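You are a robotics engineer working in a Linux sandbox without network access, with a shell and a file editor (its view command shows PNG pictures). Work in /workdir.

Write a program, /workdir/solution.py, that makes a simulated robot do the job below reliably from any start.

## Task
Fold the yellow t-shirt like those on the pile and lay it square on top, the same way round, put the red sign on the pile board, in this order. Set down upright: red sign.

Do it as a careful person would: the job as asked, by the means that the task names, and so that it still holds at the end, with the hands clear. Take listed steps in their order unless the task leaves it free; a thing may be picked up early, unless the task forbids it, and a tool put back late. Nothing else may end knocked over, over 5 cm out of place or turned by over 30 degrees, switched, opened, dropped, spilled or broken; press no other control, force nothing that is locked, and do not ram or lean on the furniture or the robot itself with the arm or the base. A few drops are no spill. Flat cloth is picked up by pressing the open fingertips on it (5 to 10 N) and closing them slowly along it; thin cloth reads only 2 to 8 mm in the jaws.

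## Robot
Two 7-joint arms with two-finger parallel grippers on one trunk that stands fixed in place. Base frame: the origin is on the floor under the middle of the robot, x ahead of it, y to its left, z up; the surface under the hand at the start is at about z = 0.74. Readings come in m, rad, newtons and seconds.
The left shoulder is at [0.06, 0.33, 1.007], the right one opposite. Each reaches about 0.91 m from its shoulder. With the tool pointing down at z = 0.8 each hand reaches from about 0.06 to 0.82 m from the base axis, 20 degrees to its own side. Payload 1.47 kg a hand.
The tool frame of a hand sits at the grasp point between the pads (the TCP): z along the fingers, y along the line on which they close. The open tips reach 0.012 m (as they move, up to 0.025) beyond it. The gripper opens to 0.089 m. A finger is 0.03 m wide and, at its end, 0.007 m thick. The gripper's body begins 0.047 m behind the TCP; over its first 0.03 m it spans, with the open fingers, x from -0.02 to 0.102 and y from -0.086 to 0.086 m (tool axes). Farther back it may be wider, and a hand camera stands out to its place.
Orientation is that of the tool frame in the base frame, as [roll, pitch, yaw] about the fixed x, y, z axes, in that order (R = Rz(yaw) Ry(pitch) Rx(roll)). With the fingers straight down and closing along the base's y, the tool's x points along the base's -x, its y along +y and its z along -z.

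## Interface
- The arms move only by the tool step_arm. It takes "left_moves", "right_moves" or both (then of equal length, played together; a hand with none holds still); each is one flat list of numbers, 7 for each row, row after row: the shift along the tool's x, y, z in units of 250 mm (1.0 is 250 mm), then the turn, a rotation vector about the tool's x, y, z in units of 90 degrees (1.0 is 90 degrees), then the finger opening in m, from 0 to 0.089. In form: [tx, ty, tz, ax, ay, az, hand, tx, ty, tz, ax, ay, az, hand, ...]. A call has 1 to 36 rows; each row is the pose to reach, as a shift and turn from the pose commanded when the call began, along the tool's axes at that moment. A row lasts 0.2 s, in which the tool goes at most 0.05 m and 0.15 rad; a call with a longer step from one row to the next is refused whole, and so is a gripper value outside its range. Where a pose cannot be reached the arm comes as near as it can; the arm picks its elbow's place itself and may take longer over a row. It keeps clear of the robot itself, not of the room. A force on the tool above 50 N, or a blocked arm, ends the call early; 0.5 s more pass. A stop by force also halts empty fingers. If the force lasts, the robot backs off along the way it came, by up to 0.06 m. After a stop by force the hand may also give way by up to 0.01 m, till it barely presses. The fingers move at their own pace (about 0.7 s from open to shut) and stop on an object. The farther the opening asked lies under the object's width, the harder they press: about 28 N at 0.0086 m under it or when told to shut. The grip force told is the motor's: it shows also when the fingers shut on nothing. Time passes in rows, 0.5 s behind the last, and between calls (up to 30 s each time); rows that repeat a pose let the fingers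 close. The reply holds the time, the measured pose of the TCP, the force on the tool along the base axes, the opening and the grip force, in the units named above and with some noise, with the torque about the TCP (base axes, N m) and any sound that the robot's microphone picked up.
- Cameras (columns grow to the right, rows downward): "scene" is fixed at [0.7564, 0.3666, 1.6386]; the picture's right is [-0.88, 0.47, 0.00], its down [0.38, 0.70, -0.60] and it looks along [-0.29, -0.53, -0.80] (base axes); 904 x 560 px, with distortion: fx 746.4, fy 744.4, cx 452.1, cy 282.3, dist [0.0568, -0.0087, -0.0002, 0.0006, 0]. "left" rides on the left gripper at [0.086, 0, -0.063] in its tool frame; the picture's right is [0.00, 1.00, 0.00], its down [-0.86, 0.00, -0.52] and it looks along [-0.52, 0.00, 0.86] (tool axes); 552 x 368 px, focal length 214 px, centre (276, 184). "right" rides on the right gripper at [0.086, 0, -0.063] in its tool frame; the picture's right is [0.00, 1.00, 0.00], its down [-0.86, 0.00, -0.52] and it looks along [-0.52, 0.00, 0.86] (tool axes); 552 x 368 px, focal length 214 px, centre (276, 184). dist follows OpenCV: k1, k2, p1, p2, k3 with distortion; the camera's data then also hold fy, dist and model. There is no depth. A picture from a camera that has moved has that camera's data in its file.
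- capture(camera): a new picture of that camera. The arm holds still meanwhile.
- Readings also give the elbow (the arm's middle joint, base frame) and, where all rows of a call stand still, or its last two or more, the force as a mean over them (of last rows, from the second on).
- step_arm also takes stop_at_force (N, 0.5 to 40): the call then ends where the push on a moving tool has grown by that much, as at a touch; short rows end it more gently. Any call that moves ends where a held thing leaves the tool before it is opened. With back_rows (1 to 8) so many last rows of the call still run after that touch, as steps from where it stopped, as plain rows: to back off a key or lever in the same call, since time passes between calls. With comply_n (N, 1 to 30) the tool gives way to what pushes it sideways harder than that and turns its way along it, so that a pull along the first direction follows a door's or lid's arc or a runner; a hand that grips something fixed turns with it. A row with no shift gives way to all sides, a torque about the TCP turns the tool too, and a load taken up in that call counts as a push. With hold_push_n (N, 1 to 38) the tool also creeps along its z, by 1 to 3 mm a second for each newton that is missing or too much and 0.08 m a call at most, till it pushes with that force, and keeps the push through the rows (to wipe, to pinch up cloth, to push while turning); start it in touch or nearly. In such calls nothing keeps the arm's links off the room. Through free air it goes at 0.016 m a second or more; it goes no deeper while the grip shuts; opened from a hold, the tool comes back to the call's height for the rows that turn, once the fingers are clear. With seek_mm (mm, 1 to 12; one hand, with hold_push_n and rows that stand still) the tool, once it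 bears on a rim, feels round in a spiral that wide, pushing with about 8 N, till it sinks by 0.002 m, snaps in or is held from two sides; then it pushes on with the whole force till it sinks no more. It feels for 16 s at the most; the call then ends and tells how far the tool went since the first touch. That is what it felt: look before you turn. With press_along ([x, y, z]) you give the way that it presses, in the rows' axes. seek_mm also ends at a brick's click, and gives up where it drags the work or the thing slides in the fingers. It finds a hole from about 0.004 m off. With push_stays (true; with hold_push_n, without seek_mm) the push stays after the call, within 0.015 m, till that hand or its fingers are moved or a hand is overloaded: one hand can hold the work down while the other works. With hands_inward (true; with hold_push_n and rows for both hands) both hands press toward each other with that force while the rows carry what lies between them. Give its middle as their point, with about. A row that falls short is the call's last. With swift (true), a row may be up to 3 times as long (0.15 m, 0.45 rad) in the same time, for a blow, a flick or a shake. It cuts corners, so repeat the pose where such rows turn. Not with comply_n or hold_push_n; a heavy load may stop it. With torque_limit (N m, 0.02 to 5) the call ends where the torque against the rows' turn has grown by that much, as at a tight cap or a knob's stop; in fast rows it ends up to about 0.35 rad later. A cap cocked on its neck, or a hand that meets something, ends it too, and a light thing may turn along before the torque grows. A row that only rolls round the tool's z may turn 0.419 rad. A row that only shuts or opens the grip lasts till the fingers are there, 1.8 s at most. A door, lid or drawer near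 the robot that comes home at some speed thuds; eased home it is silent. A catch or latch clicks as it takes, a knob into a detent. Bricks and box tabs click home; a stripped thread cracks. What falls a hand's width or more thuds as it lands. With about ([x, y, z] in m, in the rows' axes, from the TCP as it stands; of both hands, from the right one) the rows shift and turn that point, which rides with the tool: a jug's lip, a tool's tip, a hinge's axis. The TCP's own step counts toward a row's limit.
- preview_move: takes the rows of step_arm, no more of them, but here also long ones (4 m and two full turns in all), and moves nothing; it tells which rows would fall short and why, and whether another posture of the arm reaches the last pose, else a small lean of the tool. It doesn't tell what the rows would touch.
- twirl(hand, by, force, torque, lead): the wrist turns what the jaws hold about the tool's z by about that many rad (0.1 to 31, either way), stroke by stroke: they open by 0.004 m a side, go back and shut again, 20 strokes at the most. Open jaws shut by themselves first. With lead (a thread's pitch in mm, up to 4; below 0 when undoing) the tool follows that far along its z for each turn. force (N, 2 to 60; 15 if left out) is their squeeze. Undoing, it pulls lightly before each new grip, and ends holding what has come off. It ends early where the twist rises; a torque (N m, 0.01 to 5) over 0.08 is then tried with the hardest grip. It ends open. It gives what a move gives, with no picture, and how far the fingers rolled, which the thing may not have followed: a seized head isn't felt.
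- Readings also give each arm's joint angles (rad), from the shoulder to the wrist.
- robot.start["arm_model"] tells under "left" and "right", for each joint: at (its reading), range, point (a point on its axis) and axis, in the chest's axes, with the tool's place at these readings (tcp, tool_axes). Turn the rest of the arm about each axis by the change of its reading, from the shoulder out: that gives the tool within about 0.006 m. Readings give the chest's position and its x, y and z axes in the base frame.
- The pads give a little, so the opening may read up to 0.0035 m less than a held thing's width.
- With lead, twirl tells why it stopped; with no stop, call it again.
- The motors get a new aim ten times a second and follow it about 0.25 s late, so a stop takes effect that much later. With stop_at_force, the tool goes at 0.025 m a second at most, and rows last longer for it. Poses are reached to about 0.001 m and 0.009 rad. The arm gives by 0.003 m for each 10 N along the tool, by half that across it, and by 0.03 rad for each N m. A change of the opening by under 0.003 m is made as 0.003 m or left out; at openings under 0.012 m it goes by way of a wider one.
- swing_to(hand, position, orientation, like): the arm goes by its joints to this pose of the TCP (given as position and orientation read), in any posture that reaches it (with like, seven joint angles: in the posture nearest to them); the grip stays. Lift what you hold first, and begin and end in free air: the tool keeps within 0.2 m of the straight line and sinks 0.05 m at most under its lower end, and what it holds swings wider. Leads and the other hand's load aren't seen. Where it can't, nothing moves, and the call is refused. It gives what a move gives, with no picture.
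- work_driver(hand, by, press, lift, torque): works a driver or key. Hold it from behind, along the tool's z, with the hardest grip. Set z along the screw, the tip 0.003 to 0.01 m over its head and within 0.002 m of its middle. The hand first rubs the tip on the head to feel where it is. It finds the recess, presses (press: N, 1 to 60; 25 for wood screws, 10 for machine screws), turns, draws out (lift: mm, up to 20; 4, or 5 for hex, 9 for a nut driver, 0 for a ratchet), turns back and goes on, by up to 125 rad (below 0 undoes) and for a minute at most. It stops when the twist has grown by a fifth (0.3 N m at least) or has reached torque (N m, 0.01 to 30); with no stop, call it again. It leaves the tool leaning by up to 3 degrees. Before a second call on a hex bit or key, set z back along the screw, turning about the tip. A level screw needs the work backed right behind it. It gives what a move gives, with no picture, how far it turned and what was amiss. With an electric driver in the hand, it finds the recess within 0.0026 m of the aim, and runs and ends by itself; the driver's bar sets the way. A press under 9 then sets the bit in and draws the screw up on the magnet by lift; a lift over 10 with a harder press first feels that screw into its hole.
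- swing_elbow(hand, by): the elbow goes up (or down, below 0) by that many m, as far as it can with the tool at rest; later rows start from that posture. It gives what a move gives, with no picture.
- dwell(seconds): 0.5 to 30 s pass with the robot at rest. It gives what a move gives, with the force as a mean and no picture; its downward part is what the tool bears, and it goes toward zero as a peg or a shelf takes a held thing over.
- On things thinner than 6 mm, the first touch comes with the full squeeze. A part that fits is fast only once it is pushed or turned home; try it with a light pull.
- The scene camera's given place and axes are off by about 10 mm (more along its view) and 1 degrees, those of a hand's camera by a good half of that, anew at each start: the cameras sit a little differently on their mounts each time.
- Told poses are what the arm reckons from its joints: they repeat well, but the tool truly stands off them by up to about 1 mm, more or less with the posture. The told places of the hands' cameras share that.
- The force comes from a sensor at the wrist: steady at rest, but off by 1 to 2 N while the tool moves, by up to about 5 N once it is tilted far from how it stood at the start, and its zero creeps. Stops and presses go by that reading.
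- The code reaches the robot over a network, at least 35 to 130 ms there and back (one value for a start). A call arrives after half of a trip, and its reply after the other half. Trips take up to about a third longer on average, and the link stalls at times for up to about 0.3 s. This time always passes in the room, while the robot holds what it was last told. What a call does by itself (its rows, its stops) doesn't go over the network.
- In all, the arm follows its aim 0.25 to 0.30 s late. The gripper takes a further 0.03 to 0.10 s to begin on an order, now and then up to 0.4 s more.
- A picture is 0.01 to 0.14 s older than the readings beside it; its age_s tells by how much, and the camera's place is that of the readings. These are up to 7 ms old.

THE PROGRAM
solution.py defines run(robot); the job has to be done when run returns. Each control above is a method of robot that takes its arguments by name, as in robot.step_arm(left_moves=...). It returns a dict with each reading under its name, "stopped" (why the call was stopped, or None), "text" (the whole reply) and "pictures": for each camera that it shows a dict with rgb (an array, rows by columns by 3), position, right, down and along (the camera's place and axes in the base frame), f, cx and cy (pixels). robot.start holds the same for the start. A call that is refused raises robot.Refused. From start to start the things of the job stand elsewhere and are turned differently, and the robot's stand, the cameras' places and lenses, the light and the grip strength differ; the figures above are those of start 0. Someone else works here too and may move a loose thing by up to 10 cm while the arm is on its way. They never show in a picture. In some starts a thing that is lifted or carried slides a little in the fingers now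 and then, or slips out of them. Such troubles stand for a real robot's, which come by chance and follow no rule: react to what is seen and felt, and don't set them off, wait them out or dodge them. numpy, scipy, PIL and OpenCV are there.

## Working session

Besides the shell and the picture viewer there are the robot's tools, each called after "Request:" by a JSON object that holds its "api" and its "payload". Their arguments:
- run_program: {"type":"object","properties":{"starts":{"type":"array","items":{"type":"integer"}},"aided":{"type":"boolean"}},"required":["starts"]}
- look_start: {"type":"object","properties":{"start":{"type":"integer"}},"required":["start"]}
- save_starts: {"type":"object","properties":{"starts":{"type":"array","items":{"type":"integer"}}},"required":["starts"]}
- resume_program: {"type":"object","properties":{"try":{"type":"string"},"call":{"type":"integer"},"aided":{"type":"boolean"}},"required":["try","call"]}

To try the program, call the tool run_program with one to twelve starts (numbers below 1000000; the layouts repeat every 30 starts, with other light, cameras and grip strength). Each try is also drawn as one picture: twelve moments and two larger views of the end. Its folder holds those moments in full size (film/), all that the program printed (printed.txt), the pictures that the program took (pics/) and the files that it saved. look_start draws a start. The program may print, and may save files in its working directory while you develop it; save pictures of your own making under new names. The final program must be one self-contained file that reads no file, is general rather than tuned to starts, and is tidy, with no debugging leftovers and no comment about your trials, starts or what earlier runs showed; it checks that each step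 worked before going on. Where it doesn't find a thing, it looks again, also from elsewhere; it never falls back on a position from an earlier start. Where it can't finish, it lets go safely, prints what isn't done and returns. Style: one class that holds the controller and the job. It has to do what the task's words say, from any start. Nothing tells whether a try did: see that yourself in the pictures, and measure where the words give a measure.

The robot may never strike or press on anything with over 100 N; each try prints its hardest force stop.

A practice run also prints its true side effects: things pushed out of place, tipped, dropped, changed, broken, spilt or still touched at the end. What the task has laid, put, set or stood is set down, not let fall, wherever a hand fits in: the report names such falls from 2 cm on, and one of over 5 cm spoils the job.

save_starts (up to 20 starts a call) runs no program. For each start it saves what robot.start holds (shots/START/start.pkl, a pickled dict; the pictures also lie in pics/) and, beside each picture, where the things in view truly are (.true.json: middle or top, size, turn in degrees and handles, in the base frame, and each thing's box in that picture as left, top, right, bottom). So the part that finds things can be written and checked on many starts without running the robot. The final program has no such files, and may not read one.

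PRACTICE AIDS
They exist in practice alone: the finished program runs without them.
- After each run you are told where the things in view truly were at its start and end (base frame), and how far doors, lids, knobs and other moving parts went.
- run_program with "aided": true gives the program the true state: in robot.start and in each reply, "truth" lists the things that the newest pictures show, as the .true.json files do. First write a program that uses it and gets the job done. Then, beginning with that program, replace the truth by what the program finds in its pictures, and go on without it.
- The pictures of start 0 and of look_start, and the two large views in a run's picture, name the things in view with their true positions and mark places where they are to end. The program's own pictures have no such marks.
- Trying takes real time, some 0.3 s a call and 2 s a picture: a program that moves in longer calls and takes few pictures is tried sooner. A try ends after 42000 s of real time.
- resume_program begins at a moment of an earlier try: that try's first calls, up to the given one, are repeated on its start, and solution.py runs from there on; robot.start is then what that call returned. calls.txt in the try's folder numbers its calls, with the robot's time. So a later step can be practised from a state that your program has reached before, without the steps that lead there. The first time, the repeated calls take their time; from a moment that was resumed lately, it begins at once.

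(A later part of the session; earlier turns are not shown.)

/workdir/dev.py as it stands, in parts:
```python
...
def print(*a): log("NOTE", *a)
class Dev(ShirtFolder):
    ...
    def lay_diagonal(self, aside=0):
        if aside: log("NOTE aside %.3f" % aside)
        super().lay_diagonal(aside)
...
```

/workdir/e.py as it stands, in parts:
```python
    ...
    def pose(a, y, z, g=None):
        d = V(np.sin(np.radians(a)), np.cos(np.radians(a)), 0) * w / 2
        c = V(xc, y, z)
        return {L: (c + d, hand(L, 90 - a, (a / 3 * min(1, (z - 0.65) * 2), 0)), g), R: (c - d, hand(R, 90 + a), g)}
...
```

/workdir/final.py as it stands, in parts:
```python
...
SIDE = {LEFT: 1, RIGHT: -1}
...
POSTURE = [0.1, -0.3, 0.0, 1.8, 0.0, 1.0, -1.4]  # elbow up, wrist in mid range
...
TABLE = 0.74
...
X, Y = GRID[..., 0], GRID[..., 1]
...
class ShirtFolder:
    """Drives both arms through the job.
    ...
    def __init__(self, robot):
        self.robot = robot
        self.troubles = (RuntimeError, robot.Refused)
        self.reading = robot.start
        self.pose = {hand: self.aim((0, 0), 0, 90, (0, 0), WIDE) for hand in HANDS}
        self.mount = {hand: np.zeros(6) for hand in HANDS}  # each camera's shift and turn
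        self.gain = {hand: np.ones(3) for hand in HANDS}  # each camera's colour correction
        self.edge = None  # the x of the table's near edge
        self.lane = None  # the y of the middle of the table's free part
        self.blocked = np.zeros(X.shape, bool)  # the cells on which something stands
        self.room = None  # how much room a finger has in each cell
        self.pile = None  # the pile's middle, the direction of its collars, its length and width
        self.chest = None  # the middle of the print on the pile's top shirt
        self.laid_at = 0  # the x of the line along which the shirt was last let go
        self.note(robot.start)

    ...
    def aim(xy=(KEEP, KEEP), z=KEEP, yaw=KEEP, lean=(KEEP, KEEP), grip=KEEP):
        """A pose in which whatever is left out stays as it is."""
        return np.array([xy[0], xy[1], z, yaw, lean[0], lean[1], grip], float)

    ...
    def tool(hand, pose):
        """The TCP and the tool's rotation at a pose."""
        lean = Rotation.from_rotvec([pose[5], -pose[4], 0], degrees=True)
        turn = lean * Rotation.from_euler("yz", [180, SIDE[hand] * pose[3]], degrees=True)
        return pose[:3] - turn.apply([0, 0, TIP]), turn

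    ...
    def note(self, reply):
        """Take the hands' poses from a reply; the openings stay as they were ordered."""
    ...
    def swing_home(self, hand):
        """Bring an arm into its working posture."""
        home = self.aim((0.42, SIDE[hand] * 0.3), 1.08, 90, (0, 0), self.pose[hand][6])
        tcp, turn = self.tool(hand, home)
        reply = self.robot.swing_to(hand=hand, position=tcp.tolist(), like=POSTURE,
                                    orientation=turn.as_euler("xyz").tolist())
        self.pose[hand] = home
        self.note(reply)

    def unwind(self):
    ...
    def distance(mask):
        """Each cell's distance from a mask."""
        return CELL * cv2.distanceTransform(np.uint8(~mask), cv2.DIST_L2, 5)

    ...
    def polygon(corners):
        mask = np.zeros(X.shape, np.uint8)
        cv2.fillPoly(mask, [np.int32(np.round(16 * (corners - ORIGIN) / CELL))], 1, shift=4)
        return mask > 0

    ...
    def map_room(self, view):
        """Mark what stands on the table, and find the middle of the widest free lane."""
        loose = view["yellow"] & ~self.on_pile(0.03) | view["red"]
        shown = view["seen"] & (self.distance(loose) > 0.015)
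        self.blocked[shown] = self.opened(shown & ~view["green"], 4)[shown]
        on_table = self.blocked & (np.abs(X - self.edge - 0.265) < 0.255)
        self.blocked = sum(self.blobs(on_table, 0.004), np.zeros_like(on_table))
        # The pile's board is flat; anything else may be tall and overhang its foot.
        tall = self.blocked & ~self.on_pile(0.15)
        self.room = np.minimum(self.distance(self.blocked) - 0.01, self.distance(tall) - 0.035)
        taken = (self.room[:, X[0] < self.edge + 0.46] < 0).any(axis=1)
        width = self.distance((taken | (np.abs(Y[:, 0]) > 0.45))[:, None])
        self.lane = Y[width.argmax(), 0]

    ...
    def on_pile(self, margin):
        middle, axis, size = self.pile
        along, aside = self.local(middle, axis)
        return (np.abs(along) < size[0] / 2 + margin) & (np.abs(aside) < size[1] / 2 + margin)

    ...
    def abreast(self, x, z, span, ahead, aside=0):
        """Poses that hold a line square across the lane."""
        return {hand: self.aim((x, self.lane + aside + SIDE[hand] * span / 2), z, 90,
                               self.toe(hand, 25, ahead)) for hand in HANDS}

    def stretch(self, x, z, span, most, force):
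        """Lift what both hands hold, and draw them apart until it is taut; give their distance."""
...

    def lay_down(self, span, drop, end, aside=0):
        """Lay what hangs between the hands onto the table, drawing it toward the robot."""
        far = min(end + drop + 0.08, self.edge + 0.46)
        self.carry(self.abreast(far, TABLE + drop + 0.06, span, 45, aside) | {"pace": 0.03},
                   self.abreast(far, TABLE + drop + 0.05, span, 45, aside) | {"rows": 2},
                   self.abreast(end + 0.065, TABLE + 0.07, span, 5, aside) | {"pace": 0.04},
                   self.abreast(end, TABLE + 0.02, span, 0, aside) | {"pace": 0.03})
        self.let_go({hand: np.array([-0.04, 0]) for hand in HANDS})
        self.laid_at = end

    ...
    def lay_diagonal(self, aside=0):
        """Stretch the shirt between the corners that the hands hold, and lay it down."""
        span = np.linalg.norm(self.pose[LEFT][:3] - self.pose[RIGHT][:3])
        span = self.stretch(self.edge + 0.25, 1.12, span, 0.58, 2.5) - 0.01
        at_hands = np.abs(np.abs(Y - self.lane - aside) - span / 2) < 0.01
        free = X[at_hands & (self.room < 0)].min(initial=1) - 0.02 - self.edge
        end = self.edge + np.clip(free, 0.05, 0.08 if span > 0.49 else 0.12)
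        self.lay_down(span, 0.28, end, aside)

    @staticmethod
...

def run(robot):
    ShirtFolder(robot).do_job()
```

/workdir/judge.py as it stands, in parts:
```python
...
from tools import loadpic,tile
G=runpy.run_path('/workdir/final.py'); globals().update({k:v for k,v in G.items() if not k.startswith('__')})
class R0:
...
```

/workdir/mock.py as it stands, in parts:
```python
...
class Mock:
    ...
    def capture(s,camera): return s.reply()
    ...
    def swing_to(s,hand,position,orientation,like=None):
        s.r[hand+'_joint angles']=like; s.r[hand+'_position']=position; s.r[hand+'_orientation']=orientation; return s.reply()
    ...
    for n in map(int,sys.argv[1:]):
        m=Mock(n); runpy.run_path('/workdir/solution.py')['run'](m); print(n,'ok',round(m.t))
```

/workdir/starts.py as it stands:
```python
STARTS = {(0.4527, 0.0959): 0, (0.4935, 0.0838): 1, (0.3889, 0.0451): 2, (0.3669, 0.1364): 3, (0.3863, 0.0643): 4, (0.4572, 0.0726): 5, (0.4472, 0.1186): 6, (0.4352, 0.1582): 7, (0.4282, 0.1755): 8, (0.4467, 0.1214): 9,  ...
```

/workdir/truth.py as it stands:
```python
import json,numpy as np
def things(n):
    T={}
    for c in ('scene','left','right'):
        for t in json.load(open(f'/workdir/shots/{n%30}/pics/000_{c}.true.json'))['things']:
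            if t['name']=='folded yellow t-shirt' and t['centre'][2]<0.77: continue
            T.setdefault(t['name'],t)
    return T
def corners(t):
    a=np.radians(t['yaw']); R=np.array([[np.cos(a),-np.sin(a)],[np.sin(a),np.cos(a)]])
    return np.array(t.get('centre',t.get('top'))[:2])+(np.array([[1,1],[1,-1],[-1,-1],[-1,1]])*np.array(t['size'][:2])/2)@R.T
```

View /workdir/runs/018_start4045/film.png

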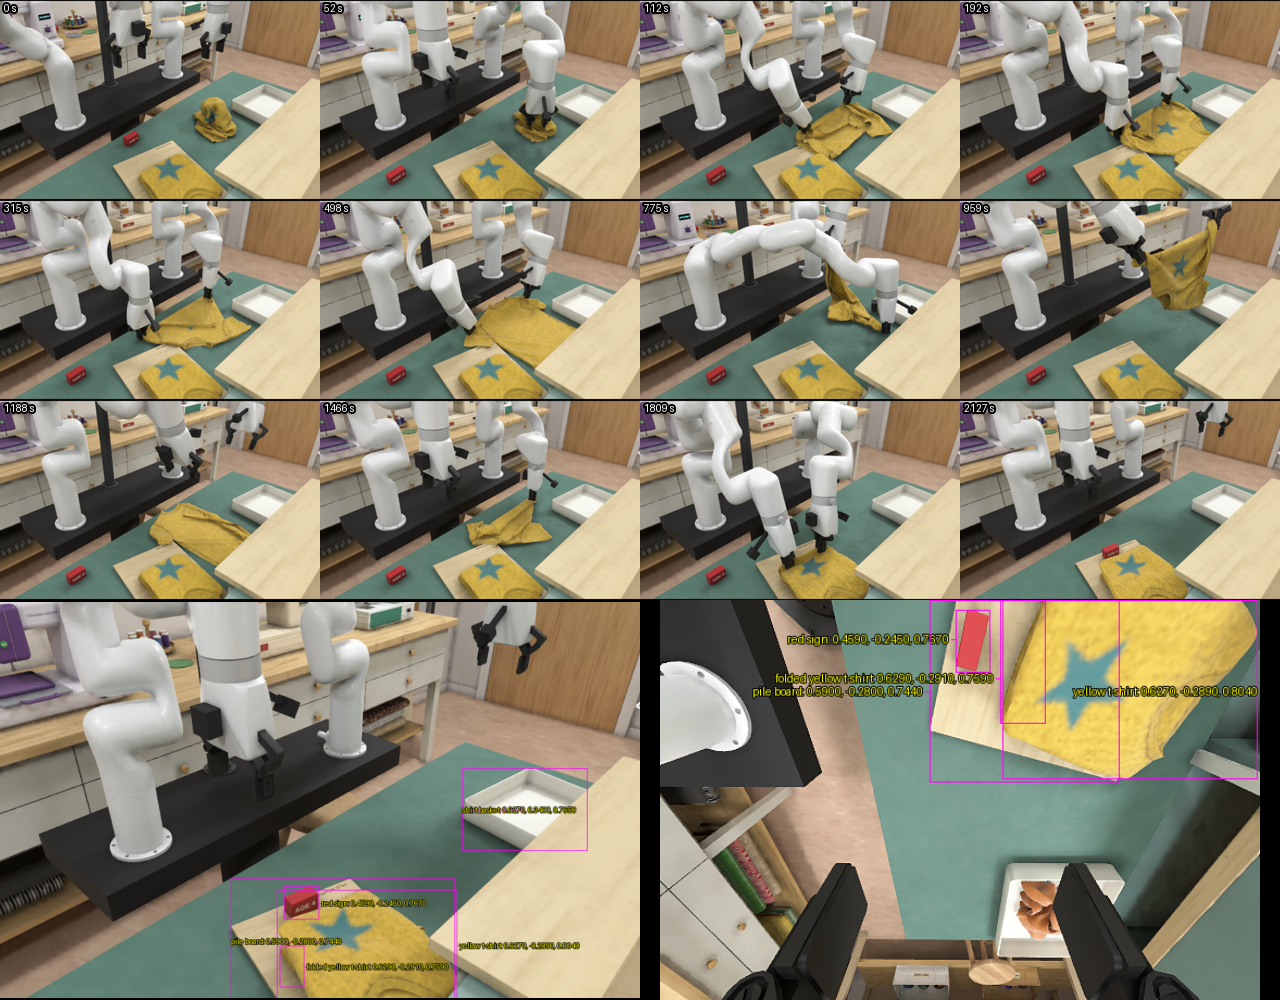

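View /workdir/runs/018_start4038/film.png

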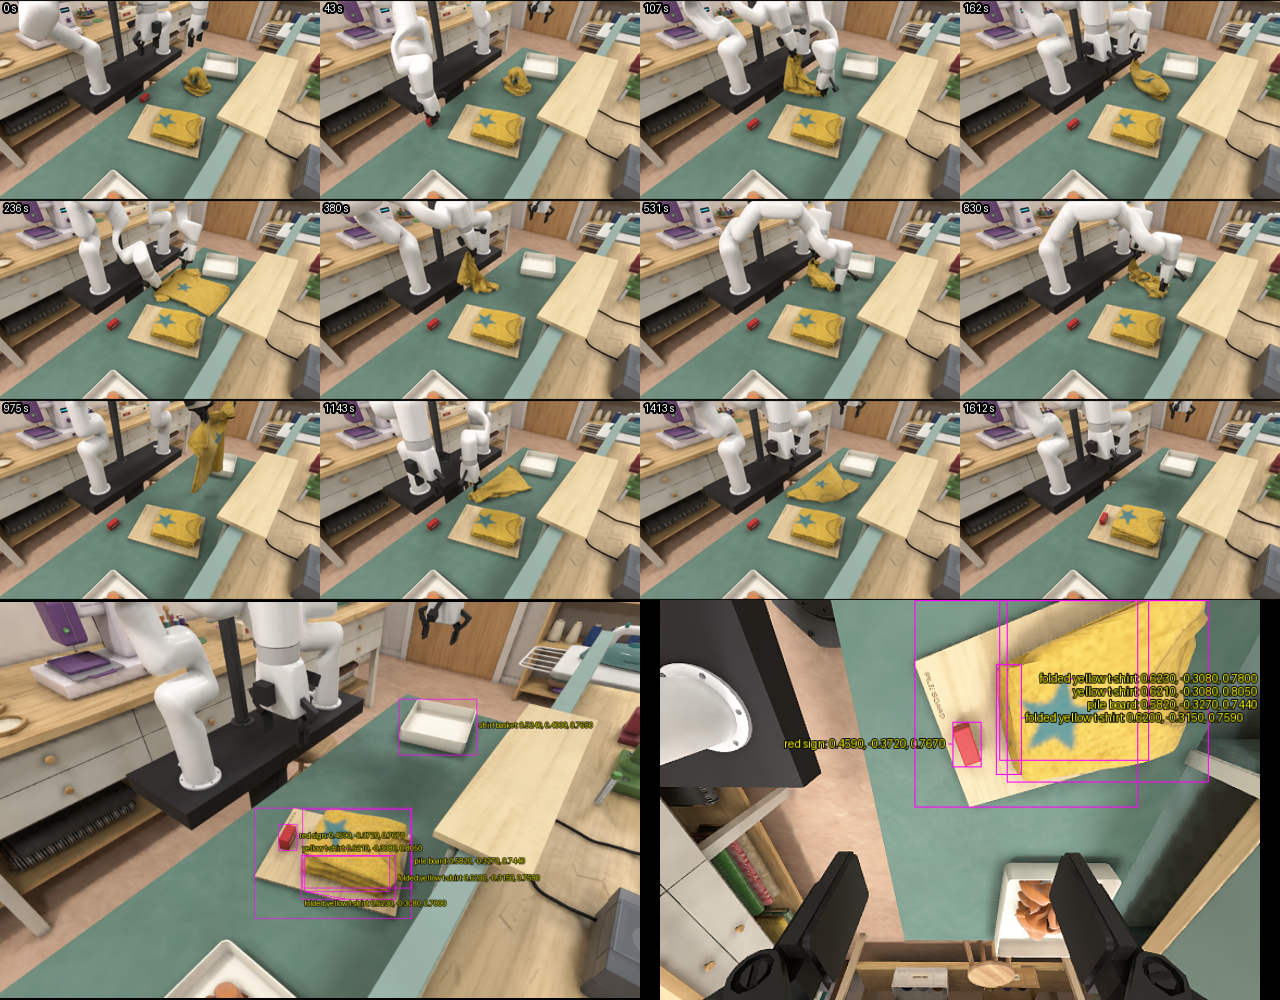

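```bash
cd /workdir; cat runs/018_start4045/printed.txt; grep -v -E "step_arm$|capture$" runs/018_start4045/calls.txt | head -40; echo; grep -v -E "step_arm$|capture$" runs/018_start4038/calls.txt | head -40; head -5 runs/018_start4038/calls.txt
```

```text
Spreading again: the shirt's edge isn't where it should be
Spreading again: the load slipped or the arm was stopped
Starting over: the shirt doesn't lie square on the pile
Spreading again: the shirt's edge isn't where it should be
Spreading again: the shirt's edge isn't where it should be
Spreading again: the shirt's edge isn't where it should be
Starting over: it found no way there; nothing moved
Starting over: the shirt doesn't lie square on the pile
Done.
1 2.1 s swing_to
2 4.2 s swing_to
72 171.7 s swing_to
130 334.2 s swing_to
293 742.8 s swing_to
311 794.0 s swing_to
357 932.2 s swing_to
416 1100.8 s swing_to
499 1268.9 s swing_to
527 1337.9 s swing_to
568 1455.4 s swing_to
616 1603.3 s swing_to

1 2.4 s swing_to
2 4.5 s swing_to
116 292.1 s swing_to
157 412.7 s swing_to
185 497.9 s swing_to
210 572.8 s swing_to
238 647.2 s swing_to
289 800.3 s swing_to
319 884.9 s swing_to
334 930.5 s swing_to
346 961.2 s swing_to
390 1089.1 s swing_to
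421 1188.5 s swing_to
455 1291.4 s swing_to
496 1412.7 s swing_to
1 2.4 s swing_to
2 4.5 s swing_to
3 7.1 s step_arm
4 7.2 s capture
5 7.2 s capture
```

```bash
cd /workdir; python - <<'E'
import cv2,glob,numpy as np
D=[d for d in sorted(glob.glob('runs/018_*')) if d[-4:] not in('4045','4038')]
for k,part in enumerate((D[:4],D[4:7],D[7:])):
    ims=[]
    for d in part:
        im=cv2.imread(d+'/film.png')[600:].copy(); cv2.putText(im,d[-4:],(5,22),0,0.8,(0,0,255),2); ims.append(im)
    cv2.imwrite(f'v/e{k}.png',np.vstack(ims))
E
awk '{d=$2-p; p=$2; if($1>=60&&$1<=260) printf "%s:%s(%.1f)%s ", $1, substr($4,1,2), d, ($1%10==0? "["$2"]\n":"")}' runs/018_start4038/calls.txt
```

```text
60:st(1.3)[134.5]
 61:st(5.4) 62:st(2.1) 63:st(2.0) 64:ca(0.1) 65:ca(0.1) 66:st(4.1) 67:st(3.0) 68:st(3.0) 69:st(7.2) 70:st(2.6)[164.1]
 71:ca(0.1) 72:st(3.4) 73:st(3.1) 74:st(4.0) 75:st(2.0) 76:st(7.2) 77:st(1.8) 78:ca(0.1) 79:st(3.4) 80:st(3.1)[192.3]
 81:st(8.0) 82:st(3.9) 83:st(2.2) 84:st(5.2) 85:st(2.8) 86:st(1.8) 87:ca(0.1) 88:ca(0.1) 89:st(3.5) 90:st(3.0)[222.9]
 91:st(2.4) 92:st(3.8) 93:st(1.3) 94:st(5.6) 95:st(2.1) 96:st(2.6) 97:ca(0.0) 98:ca(0.1) 99:st(3.8) 100:st(3.1)[247.7]
 101:st(3.4) 102:st(5.4) 103:st(2.6) 104:ca(0.0) 105:st(4.1) 106:st(3.1) 107:st(3.6) 108:st(4.4) 109:st(2.6) 110:st(5.3)[282.2]
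 111:st(2.1) 112:st(2.4) 113:ca(0.1) 114:ca(0.1) 115:st(2.5) 116:sw(2.7) 117:st(4.0) 118:st(3.0) 119:st(3.3) 120:st(3.8)[306.2]
 121:st(3.0) 122:st(3.4) 123:st(5.6) 124:st(1.9) 125:st(5.4) 126:st(3.8) 127:st(5.6) 128:st(2.6) 129:st(3.2) 130:st(2.4)[343.1]
 131:ca(0.1) 132:ca(0.0) 133:st(2.6) 134:st(3.8) 135:st(3.4) 136:st(5.9) 137:st(2.0) 138:ca(0.1) 139:st(4.0) 140:st(3.1)[368.1]
 141:st(3.4) 142:st(1.8) 143:st(7.2) 144:st(2.6) 145:ca(0.0) 146:st(3.9) 147:st(3.0) 148:st(3.4) 149:st(3.6) 150:st(1.7)[398.7]
 151:st(5.2) 152:st(2.2) 153:st(1.6) 154:ca(0.0) 155:ca(0.1) 156:st(2.6) 157:sw(2.3) 158:st(2.8) 159:st(3.0) 160:st(3.8)[422.3]
 161:st(6.4) 162:st(1.8) 163:ca(0.1) 164:st(3.8) 165:st(3.0) 166:st(3.8) 167:st(2.4) 168:st(7.8) 169:st(2.6) 170:ca(0.0)[454.0]
 171:st(4.5) 172:st(3.0) 173:st(3.4) 174:st(4.1) 175:st(1.7) 176:st(5.3) 177:st(3.8) 178:st(5.3) 179:st(2.2) 180:st(3.2)[490.5]
 181:st(2.4) 182:ca(0.0) 183:ca(0.1) 184:st(2.6) 185:sw(2.3) 186:st(2.6) 187:st(3.0) 188:st(3.8) 189:st(6.1) 190:st(2.6)[516.0]
 191:ca(0.1) 192:st(4.0) 193:st(3.1) 194:st(8.0) 195:st(2.5) 196:st(7.0) 197:st(1.8) 198:ca(0.1) 199:st(3.1) 200:st(3.0)[548.7]
 201:st(3.4) 202:st(3.9) 203:st(2.5) 204:st(5.4) 205:st(2.4) 206:st(1.6) 207:ca(0.1) 208:ca(0.1) 209:st(2.6) 210:sw(2.1)[572.8]
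 211:st(4.0) 212:st(3.8) 213:st(2.4) 214:st(3.8) 215:st(1.3) 216:st(5.4) 217:st(2.0) 218:st(2.0) 219:ca(0.0) 220:ca(0.1)[597.6]
 221:st(4.2) 222:st(3.1) 223:st(3.8) 224:st(6.6) 225:st(2.6) 226:ca(0.1) 227:st(3.2) 228:st(3.8) 229:st(3.9) 230:st(3.9)[632.8]
 231:st(1.8) 232:st(5.2) 233:st(2.0) 234:st(1.8) 235:ca(0.0) 236:ca(0.1) 237:st(2.0) 238:sw(1.5) 239:st(3.6) 240:st(3.0)[653.8]
 241:st(3.4) 242:st(6.7) 243:st(2.6) 244:ca(0.0) 245:st(4.3) 246:st(3.0) 247:st(3.4) 248:st(2.0) 249:st(7.2) 250:st(2.6)[689.0]
 251:ca(0.1) 252:st(4.2) 253:st(3.0) 254:st(7.8) 255:st(4.3) 256:st(2.1) 257:st(5.3) 258:st(2.2) 259:st(2.6) 260:ca(0.0)[720.6]
 
```

View /workdir/v/e0.png

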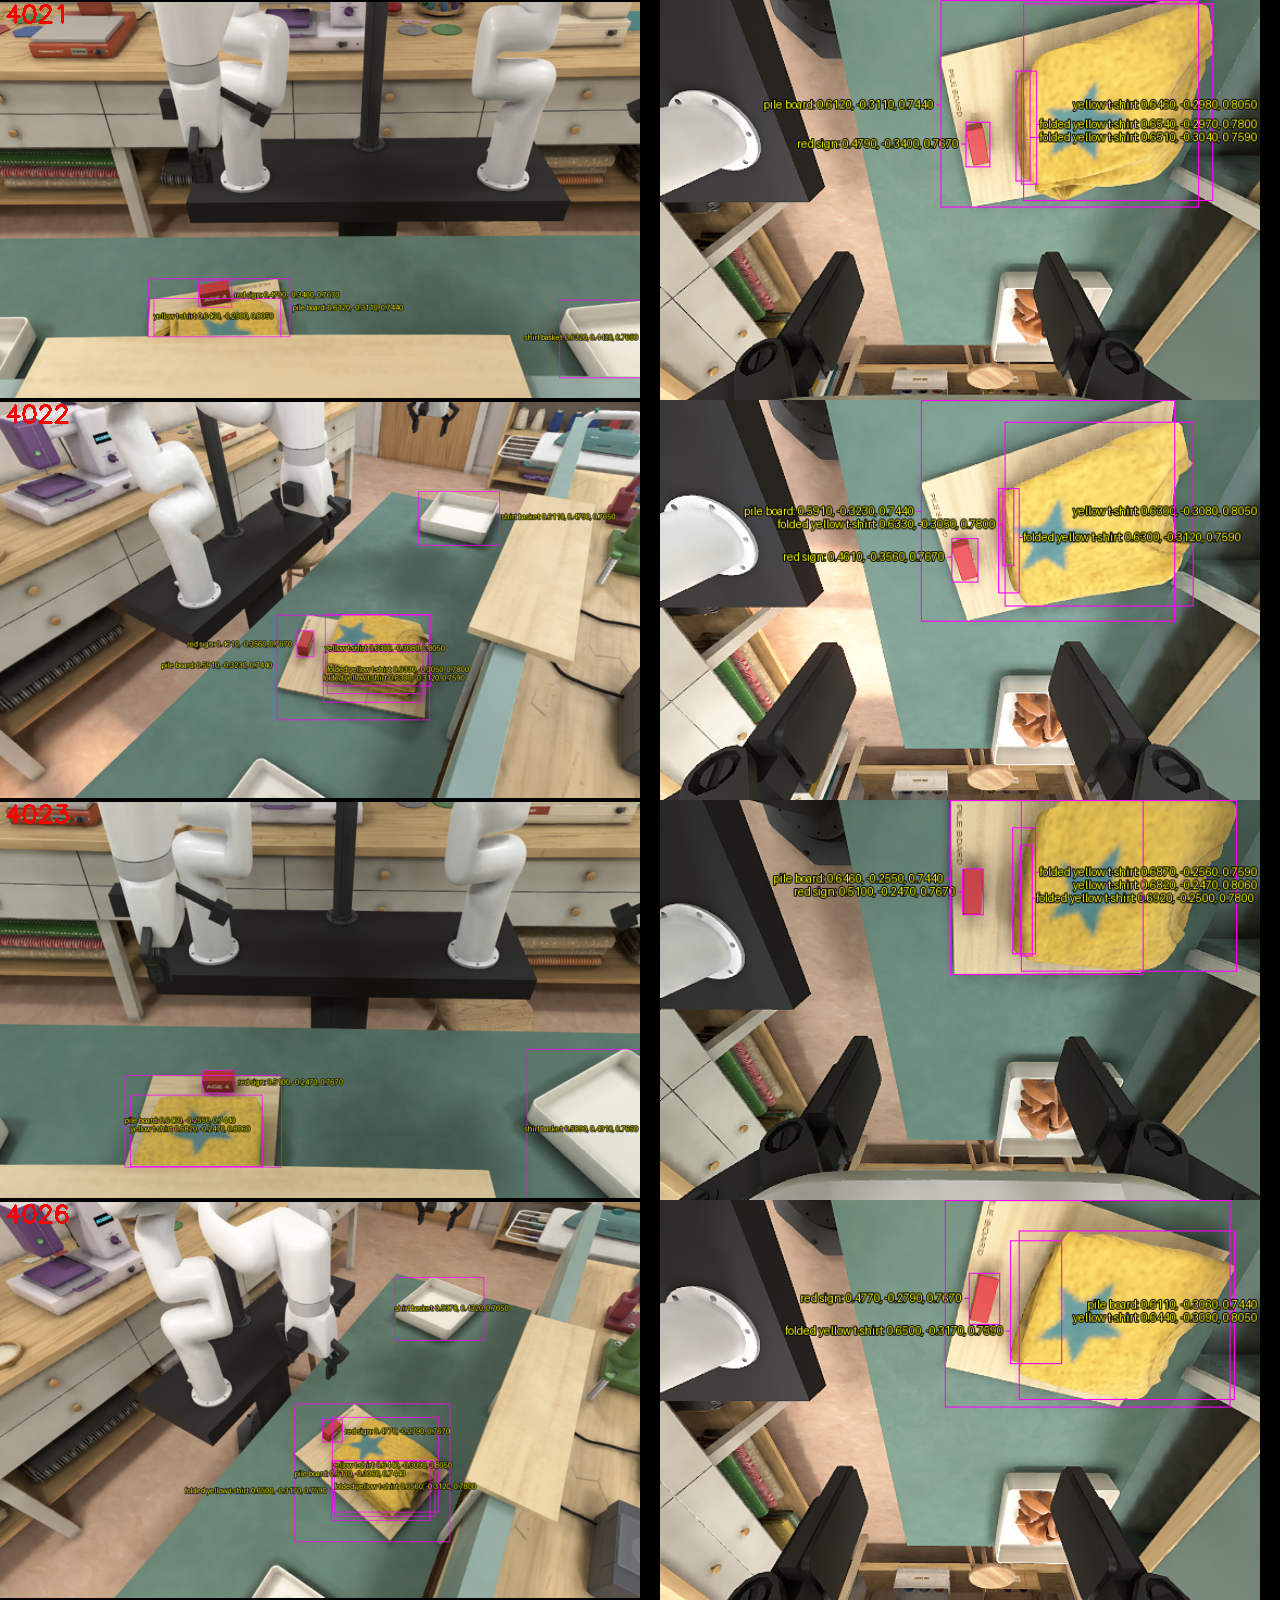

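View /workdir/v/e1.png

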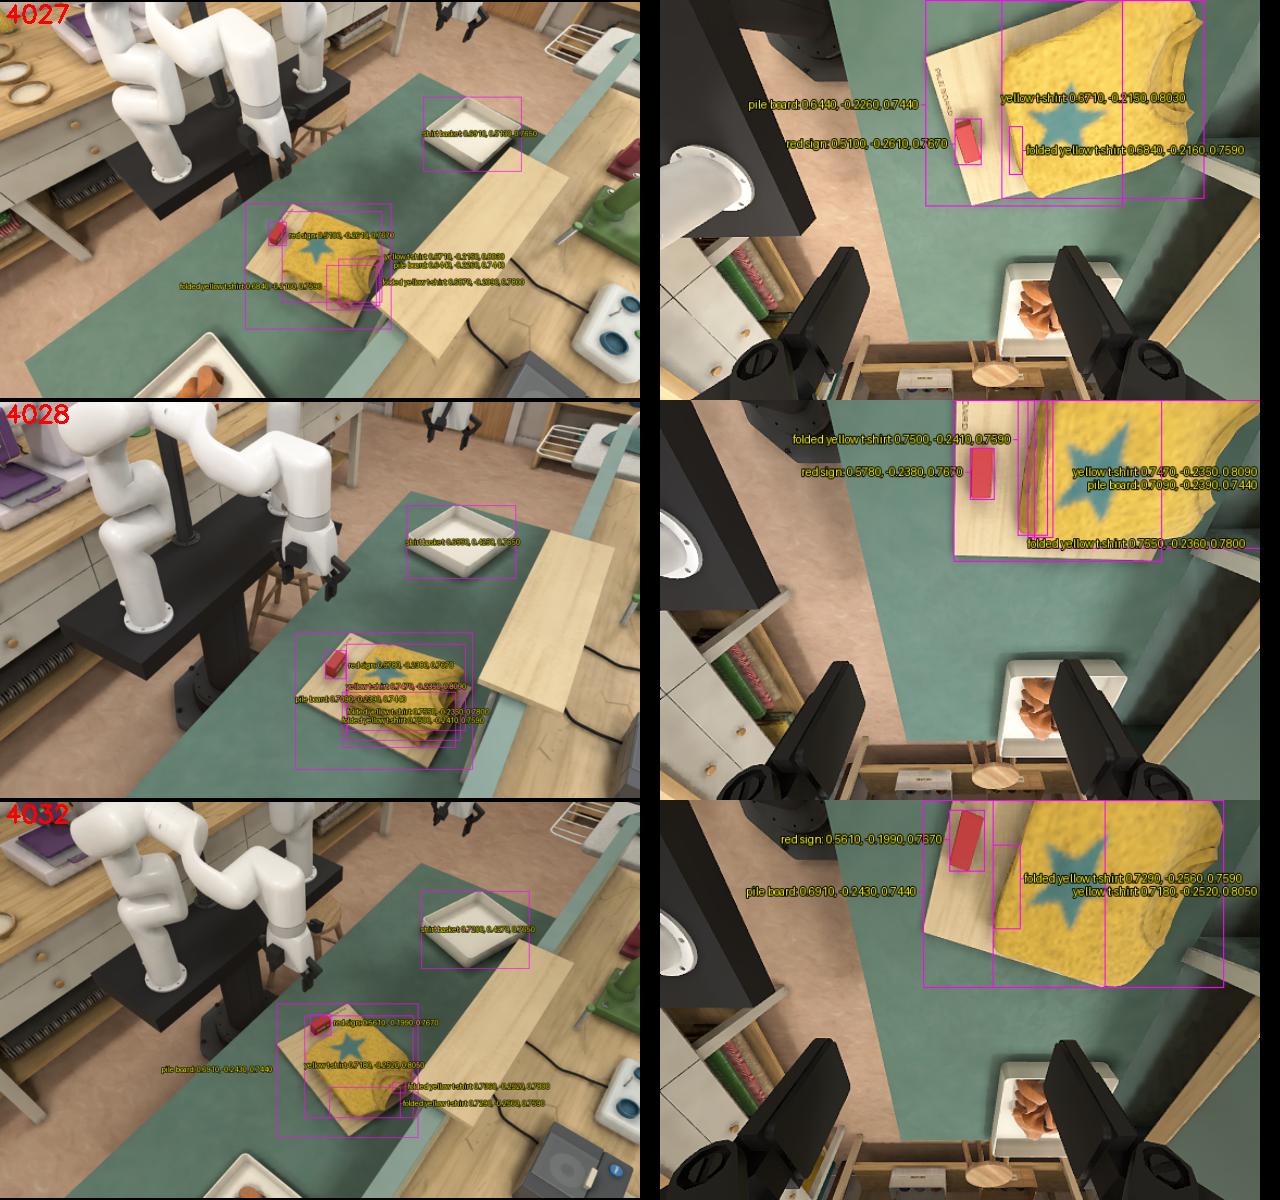

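View /workdir/v/e2.png

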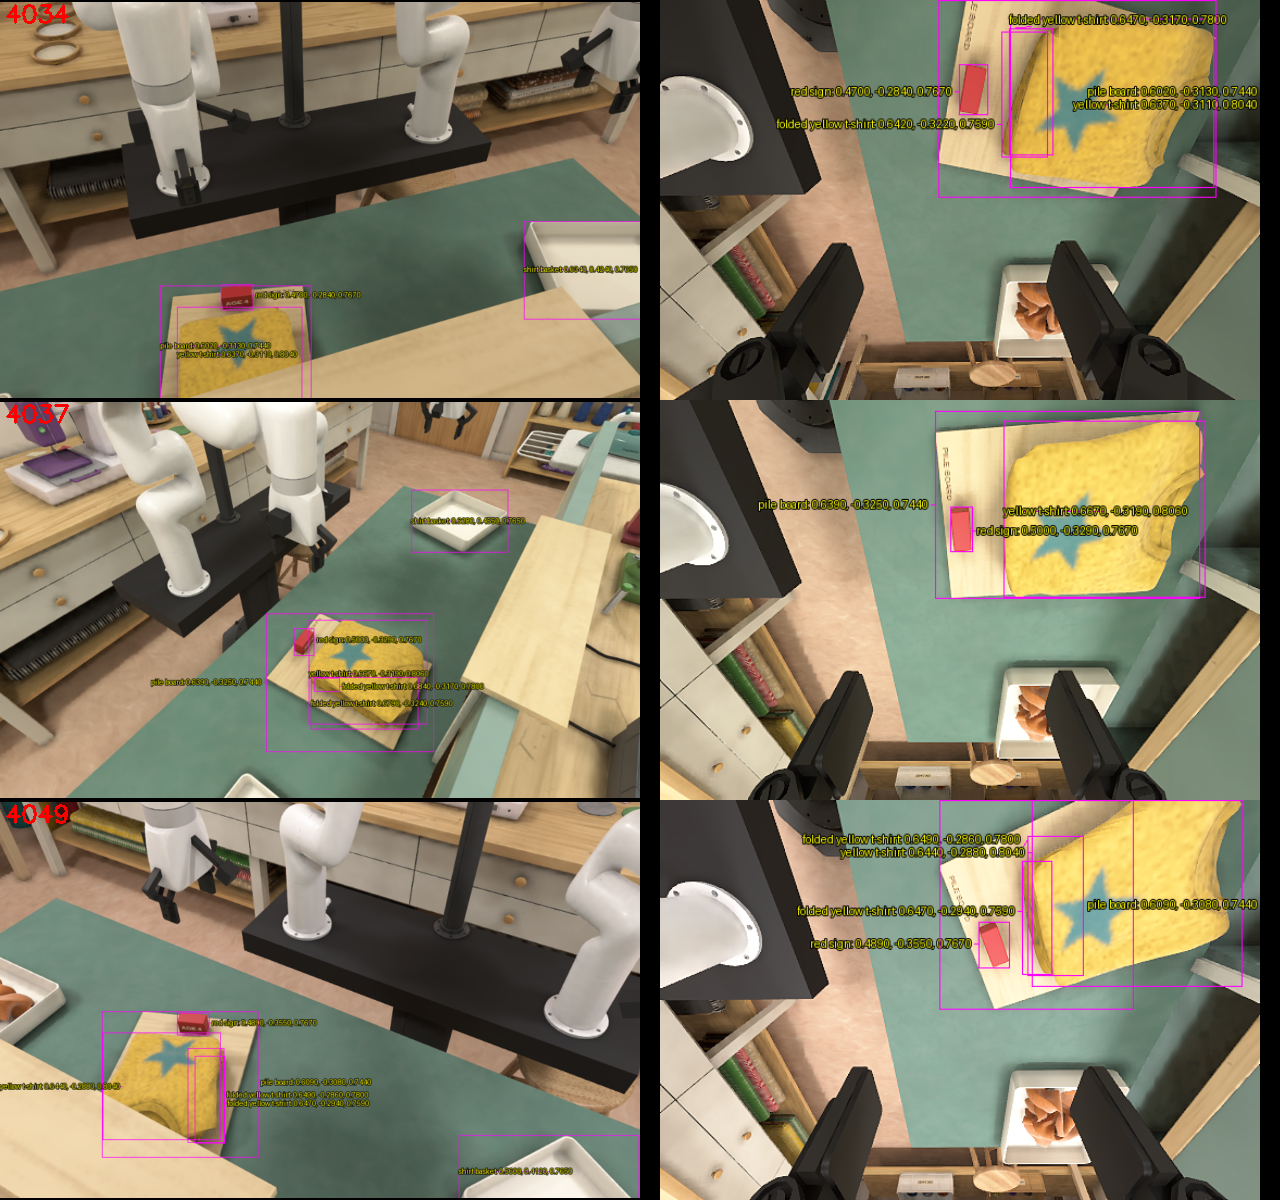

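```bash
cd /workdir; cp final.py final_018.py; python - <<'E'
from truth import things,corners
import numpy as np
for n in range(30):
    T=things(n); b=T.get('shirt basket')
    if b: print(n,b['centre'],b.get('size'),b['yaw'],np.round(corners(b),3).tolist())
E
python - <<'E'
s=open('/workdir/final.py').read()
s=s[:s.index('def run(robot):')]+'''def run(robot):
    print(robot.start["stopped"]); print(robot.start["text"])
    b=ShirtFolder(robot)
    for h in HANDS: b.pose[h][6]=0
    print({h:p.round(3).tolist() for h,p in b.pose.items()})
    for c in ("scene","left","right"): robot.capture(camera=c)
'''
open('/workdir/solution.py','w').write(s)
E
```

```text
0 [0.585, 0.359, 0.765] [0.264, 0.225, 0.05] -71.0 [[0.734, 0.271], [0.522, 0.198], [0.436, 0.447], [0.648, 0.52]]
6 [0.537, 0.432, 0.765] [0.264, 0.225, 0.05] -101.0 [[0.622, 0.281], [0.401, 0.324], [0.452, 0.583], [0.673, 0.54]]
8 [0.655, 0.425, 0.765] [0.264, 0.225, 0.05] -105.0 [[0.73, 0.268], [0.512, 0.327], [0.58, 0.582], [0.798, 0.523]]
9 [0.669, 0.378, 0.765] [0.264, 0.225, 0.05] -87.0 [[0.788, 0.252], [0.564, 0.24], [0.55, 0.504], [0.774, 0.516]]
11 [0.594, 0.453, 0.765] [0.264, 0.225, 0.05] -77.0 [[0.733, 0.35], [0.514, 0.299], [0.455, 0.556], [0.674, 0.607]]
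18 [0.549, 0.364, 0.765] [0.264, 0.225, 0.05] -71.0 [[0.698, 0.276], [0.486, 0.203], [0.4, 0.452], [0.612, 0.525]]
19 [0.588, 0.379, 0.765] [0.264, 0.225, 0.05] -89.0 [[0.703, 0.249], [0.478, 0.245], [0.473, 0.509], [0.698, 0.513]]
```

Request:
{"api": "resume_program", "payload": {"try": "018_start4038", "call": 125}}

```text
start 4038: the program ran to its end; ended at 326 s after 3 calls; force stops 1, the hardest at 66 N; side effects: shirt basket is still touched; yellow tee is still touched; picture: runs/019_start4038/film.png
truly, at the start (base frame, m): yellow t-shirt middle [0.511, 0.078, 0.774], its own corners (two of the hem, then the upper outer ends) [[0.57, 0.084, 0.742], [0.529, 0.079, 0.741], [0.474, 0.176, 0.741], [0.557, 0.002, 0.741]], the middle of its top edge [0.418, 0.085, 0.741], 20% lying open; red sign middle [0.347, -0.24, 0.758], turned -90.0 degrees; pile board top [0.582, -0.327, 0.749], turned -71.0 degrees; folded yellow t-shirt middle [0.624, -0.308, 0.78], turned -70.0 degrees; shirt basket middle [0.549, 0.364, 0.765], turned -71.0 degrees; pile board middle [0.582, -0.327, 0.744], turned -71.0 degrees; folded yellow t-shirt middle [0.62, -0.315, 0.759], turned -72.0 degrees
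truly, at the end (base frame, m): yellow t-shirt middle [0.494, 0.035, 0.755], its own corners (two of the hem, then the upper outer ends) [[0.427, 0.296, 0.802], [0.534, 0.086, 0.741], [0.413, -0.178, 0.777], [0.689, 0.136, 0.748]], the middle of its top edge [0.6, -0.103, 0.742], 62% lying open; red sign middle [0.358, -0.487, 0.758], turned -90.0 degrees; pile board top [0.582, -0.327, 0.749], turned -71.0 degrees; shirt basket middle [0.53, 0.369, 0.765], turned -70.0 degrees; pile board middle [0.582, -0.327, 0.744], turned -71.0 degrees; folded yellow t-shirt middle [0.624, -0.308, 0.78], turned -70.0 degrees; folded yellow t-shirt middle [0.62, -0.315, 0.759], turned -72.0 degrees
stopped in row 23 (left hand): the force on the tool passed its limit at 66 N (the readings are from after the stop); the commanded pose is now the measured one
time_s: 325.5
left_position: [0.4253, 0.3075, 0.8185]
left_orientation: [-3.051, -0.434, -1.599]
left_ft_force: [0.2, -1.3, 3.9]
left_wrist_torque: [-0.06, -0.03, 0.0]
left_width: 0.0029
left_grip_force: 17.2
left_joint angles: [0.155, -0.051, -0.276, 2.613, 0.721, 0.682, -2.292]
left_elbow: [0.0971, 0.3388, 1.3021]
right_position: [0.4094, -0.2047, 0.793]
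right_orientation: [3.117, -0.431, 1.579]
right_ft_force: [0.4, 1.6, -0.1]
right_wrist_torque: [0.05, 0.01, 0.0]
right_width: 0.0041
right_grip_force: 27.5
right_joint angles: [0.522, 0.019, -0.312, 2.635, 0.89, 0.555, -2.15]
right_elbow: [0.1162, -0.3162, 1.299]
left joints allow a turn about the tool's z of: [0.698, -5.236]
right joints allow a turn about the tool's z of: [5.061, -0.873]
chest position: [-0.0001, 0.0001, 1.0068]
chest axes: [[1.0, 0.0, 0.0002], [0.0, 1.0, -0.0001], [-0.0002, 0.0001, 1.0]]
stops so far: 1, the hardest at 66 N
stopped in row 23 (left hand): the force on the tool passed its limit at 66 N (the readings are from after the stop); the commanded pose is now the measured one
{'left': [0.427, 0.297, 0.796, 89.529, 4.655, -24.938, 0.0], 'right': [0.41, -0.194, 0.77, 89.838, 1.251, 24.7, 0.0]}
```

```bash
cd /workdir; cp final.py solution.py; ls runs/019_start4038/pics | grep png | tr '\n' ' '
```

```text
158_scene.png 159_left.png 160_right.png 
```

View /workdir/runs/019_start4038/film.png

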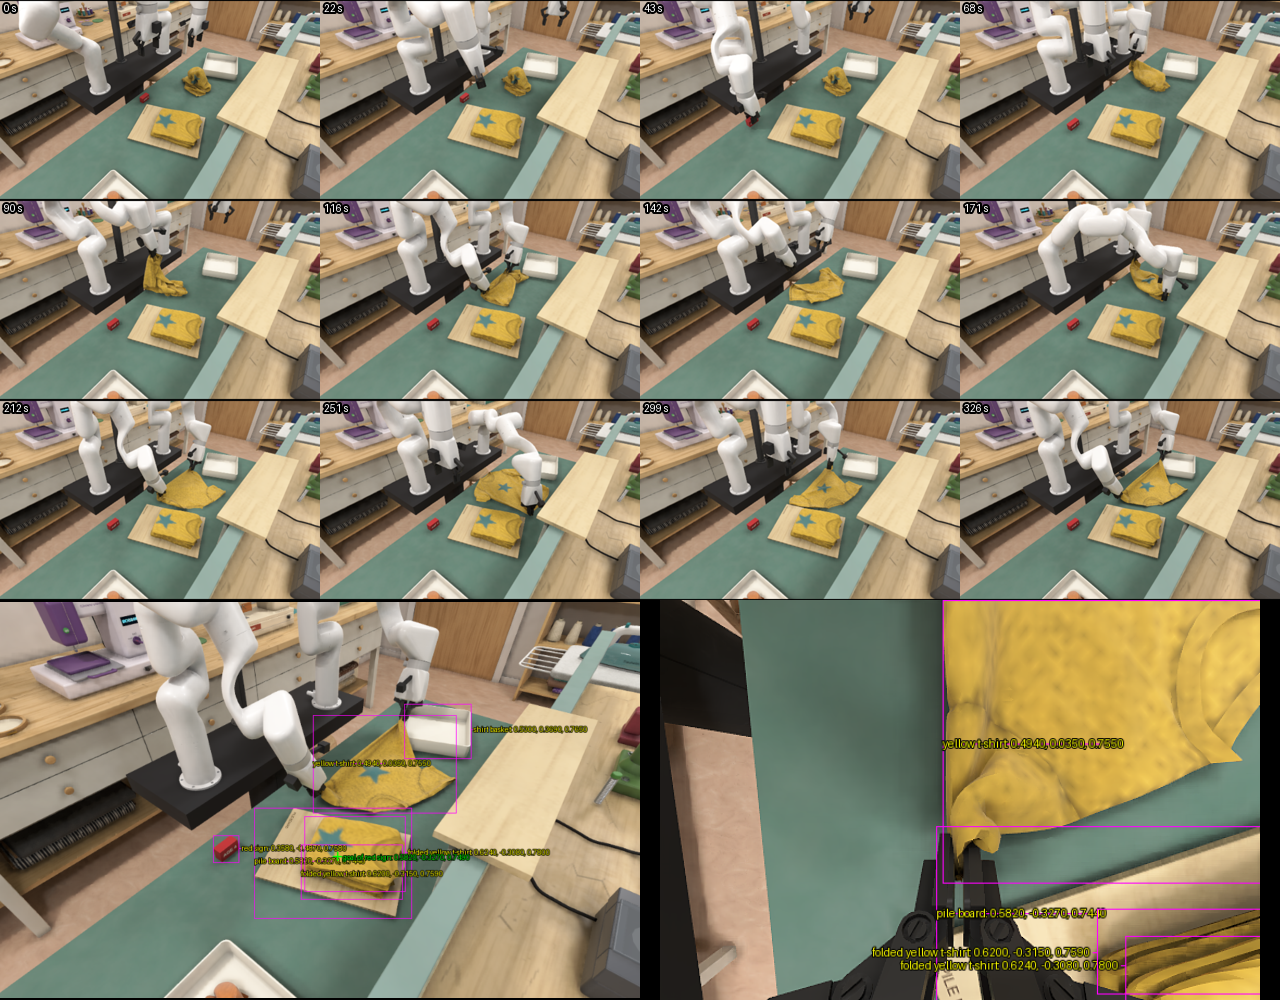

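```bash
cd /workdir; python - <<'E'
s=open('final.py').read()
def rep(a,b):
    global s
    assert s.count(a)==1,a
    s=s.replace(a,b)
rep('''        self.room = None  # how much''','''        self.tall = np.zeros(X.shape, bool)  # those of them that may reach above the fingertips
        self.room = None  # how much''')
rep('''        tall = self.blocked & ~self.on_pile(0.15)
        self.room = np.minimum(self.distance(self.blocked) - 0.01, self.distance(tall) - 0.035)
''','''        self.tall = self.blocked & ~self.on_pile(0.15)
        self.room = np.minimum(self.distance(self.blocked) - 0.01, self.distance(self.tall) - 0.035)
''')
rep('''    def lay_down(self, span, drop, end, aside=0):
        """Lay what hangs between the hands onto the table, drawing it toward the robot."""
''','''    def lay_down(self, span, drop, end, aside=0, approach=0.07):
        """Lay what hangs between the hands onto the table, drawing it toward the robot.

        approach is the height from which the hands come down over the last stretch.
        """
''')
rep('self.abreast(end + 0.065, TABLE + 0.07, span, 5, aside)','self.abreast(end + 0.065, TABLE + approach, span, 5, aside)')
rep('''        free = X[at_hands & (self.room < 0)].min(initial=1) - 0.02 - self.edge
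        end = self.edge + np.clip(free, 0.05, 0.08 if span > 0.49 else 0.12)
        self.lay_down(span, 0.28, end, aside)
''','''        rim = X[at_hands & (self.distance(self.tall) < 0.06)].min(initial=1)
        free = X[at_hands & (self.room < 0)].min(initial=rim) - 0.02 - self.edge
        end = self.edge + np.clip(free, 0.05, 0.08 if span > 0.49 else 0.12)
        self.lay_down(span, 0.28, end, aside, 0.1 if rim < end + 0.05 else 0.07)
''')
rep('''        """Bring an arm into its working posture."""
        home = self.aim((0.42, SIDE[hand] * 0.3), 1.08, 90, (0, 0), self.pose[hand][6])
        tcp, turn = self.tool(hand, home)
        reply = self.robot.swing_to(hand=hand, position=tcp.tolist(), like=POSTURE,
                                    orientation=turn.as_euler("xyz").tolist())
        self.pose[hand] = home
        self.note(reply)
''','''        """Bring an arm into its working posture, at the first place to which it finds a way."""
        for x, y, z in ((0.42, 0.3, 1.08), (0.5, 0.36, 1.05), (0.4, 0.4, 1.12)):
            home = self.aim((x, SIDE[hand] * y), z, 90, (0, 0), self.pose[hand][6])
            tcp, turn = self.tool(hand, home)
            try:
                reply = self.robot.swing_to(hand=hand, position=tcp.tolist(), like=POSTURE,
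                                            orientation=turn.as_euler("xyz").tolist())
            except self.robot.Refused:
                continue
            self.pose[hand] = home
            self.note(reply)
            return
''')
open('final.py','w').write(s)
E
awk 'length>100' final.py; python /tmp/undef.py 2>&1 | grep -v "unused local"
cat > /tmp/rim.py <<'E'
"""least gap between the left fingertip and the basket during lay_diagonal, old against new"""
import sys,runpy,numpy as np
sys.path.insert(0,'/workdir')
from judge import R0
from truth import things,corners
for n,edge,lane in ((18,.29,0.0),(18,.29,0.02),(6,.29,.05),(19,.29,.04),(0,.336,.006),(9,.29,.012)):
    T=things(n); out=[]
    for f in ('final_018.py','final.py'):
        G=runpy.run_path('/workdir/'+f); b=G['ShirtFolder'](R0); b.edge,b.lane=edge,lane
        tall=b.polygon(corners(T['shirt basket'])); b.blocked=tall|b.polygon(corners(T['pile board'])); b.tall=tall
        b.room=np.minimum(b.distance(b.blocked)-.01,b.distance(tall)-.035); D=b.distance(tall); gaps=[]; ends=[]
        for span in (.4,.46,.495,.52,.56):
          for aside in (-.06,0,.05,.09,.12):
            b.stretch=lambda *a:span; b.let_go=lambda *a:None; W=[]
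            b.carry=lambda *st:W.extend(s['left'][:3] for s in st); b.lay_diagonal(aside)
            P=np.vstack([np.linspace(p,q,60) for p,q in zip(W,W[1:])]); P=P[P[:,2]<0.802]
            ij=np.round((P[:,:2]-G['ORIGIN'])/G['CELL']).astype(int); gaps.append(D[ij[:,1],ij[:,0]].min()-0.009); ends.append(b.laid_at-edge)
        out.append('%s gap min %.3f  (aside 0: %.3f) mean end %.3f'%(f,min(gaps),min(gaps[1::5]),np.mean(ends)))
    print(n,lane,*out,sep=' | ')
b.tall[:]=False; print(b.distance(b.tall).min())
E
python /tmp/rim.py
cat final.py dev_log.py starts.py dev.py > /tmp/B.py; for m in mock2b mock3b; do SOL=/tmp/B.py python $m.py $(seq 0 29) > /tmp/m.txt 2>&1; tail -2 /tmp/m.txt; grep -c "NOTE Done" /tmp/log.txt; done
```

```text
unused globals {'run'}
unknown attrs set() unused {'above', '__init__', 'mounts', 'tip', 'over', 'mismatch', 'do_job', 'misses', 'run'}
18 | 0.0 | final_018.py gap min -0.005  (aside 0: 0.004) mean end 0.087 | final.py gap min 0.033  (aside 0: 0.039) mean end 0.072
18 | 0.02 | final_018.py gap min -0.005  (aside 0: -0.005) mean end 0.087 | final.py gap min 0.026  (aside 0: 0.041) mean end 0.070
6 | 0.05 | final_018.py gap min -0.009  (aside 0: -0.009) mean end 0.078 | final.py gap min 0.019  (aside 0: 0.019) mean end 0.063
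19 | 0.04 | final_018.py gap min 0.003  (aside 0: 0.005) mean end 0.101 | final.py gap min 0.035  (aside 0: 0.035) mean end 0.096
0 | 0.006 | final_018.py gap min -0.005  (aside 0: -0.003) mean end 0.088 | final.py gap min 0.021  (aside 0: 0.039) mean end 0.070
9 | 0.012 | final_018.py gap min 0.083  (aside 0: 0.097) mean end 0.101 | final.py gap min 0.083  (aside 0: 0.097) mean end 0.101
6.805647e+35
29 256 108 528f8ab2 0.009 pinch/pinch/fold_half 0.637 let_go/fold_over/fold_side 
set()
30
29 268 114 e0889354 0.009 pinch/pinch/fold_half 0.637 let_go/fold_over/fold_side 
{"TROUBLE the shirt's edge isn't where it should be\n"}
30
```

```bash
cd /workdir; cp final.py solution.py; md5sum solution.py
```

```text
d5ddea843785411e11c422e023158eda  solution.py
```

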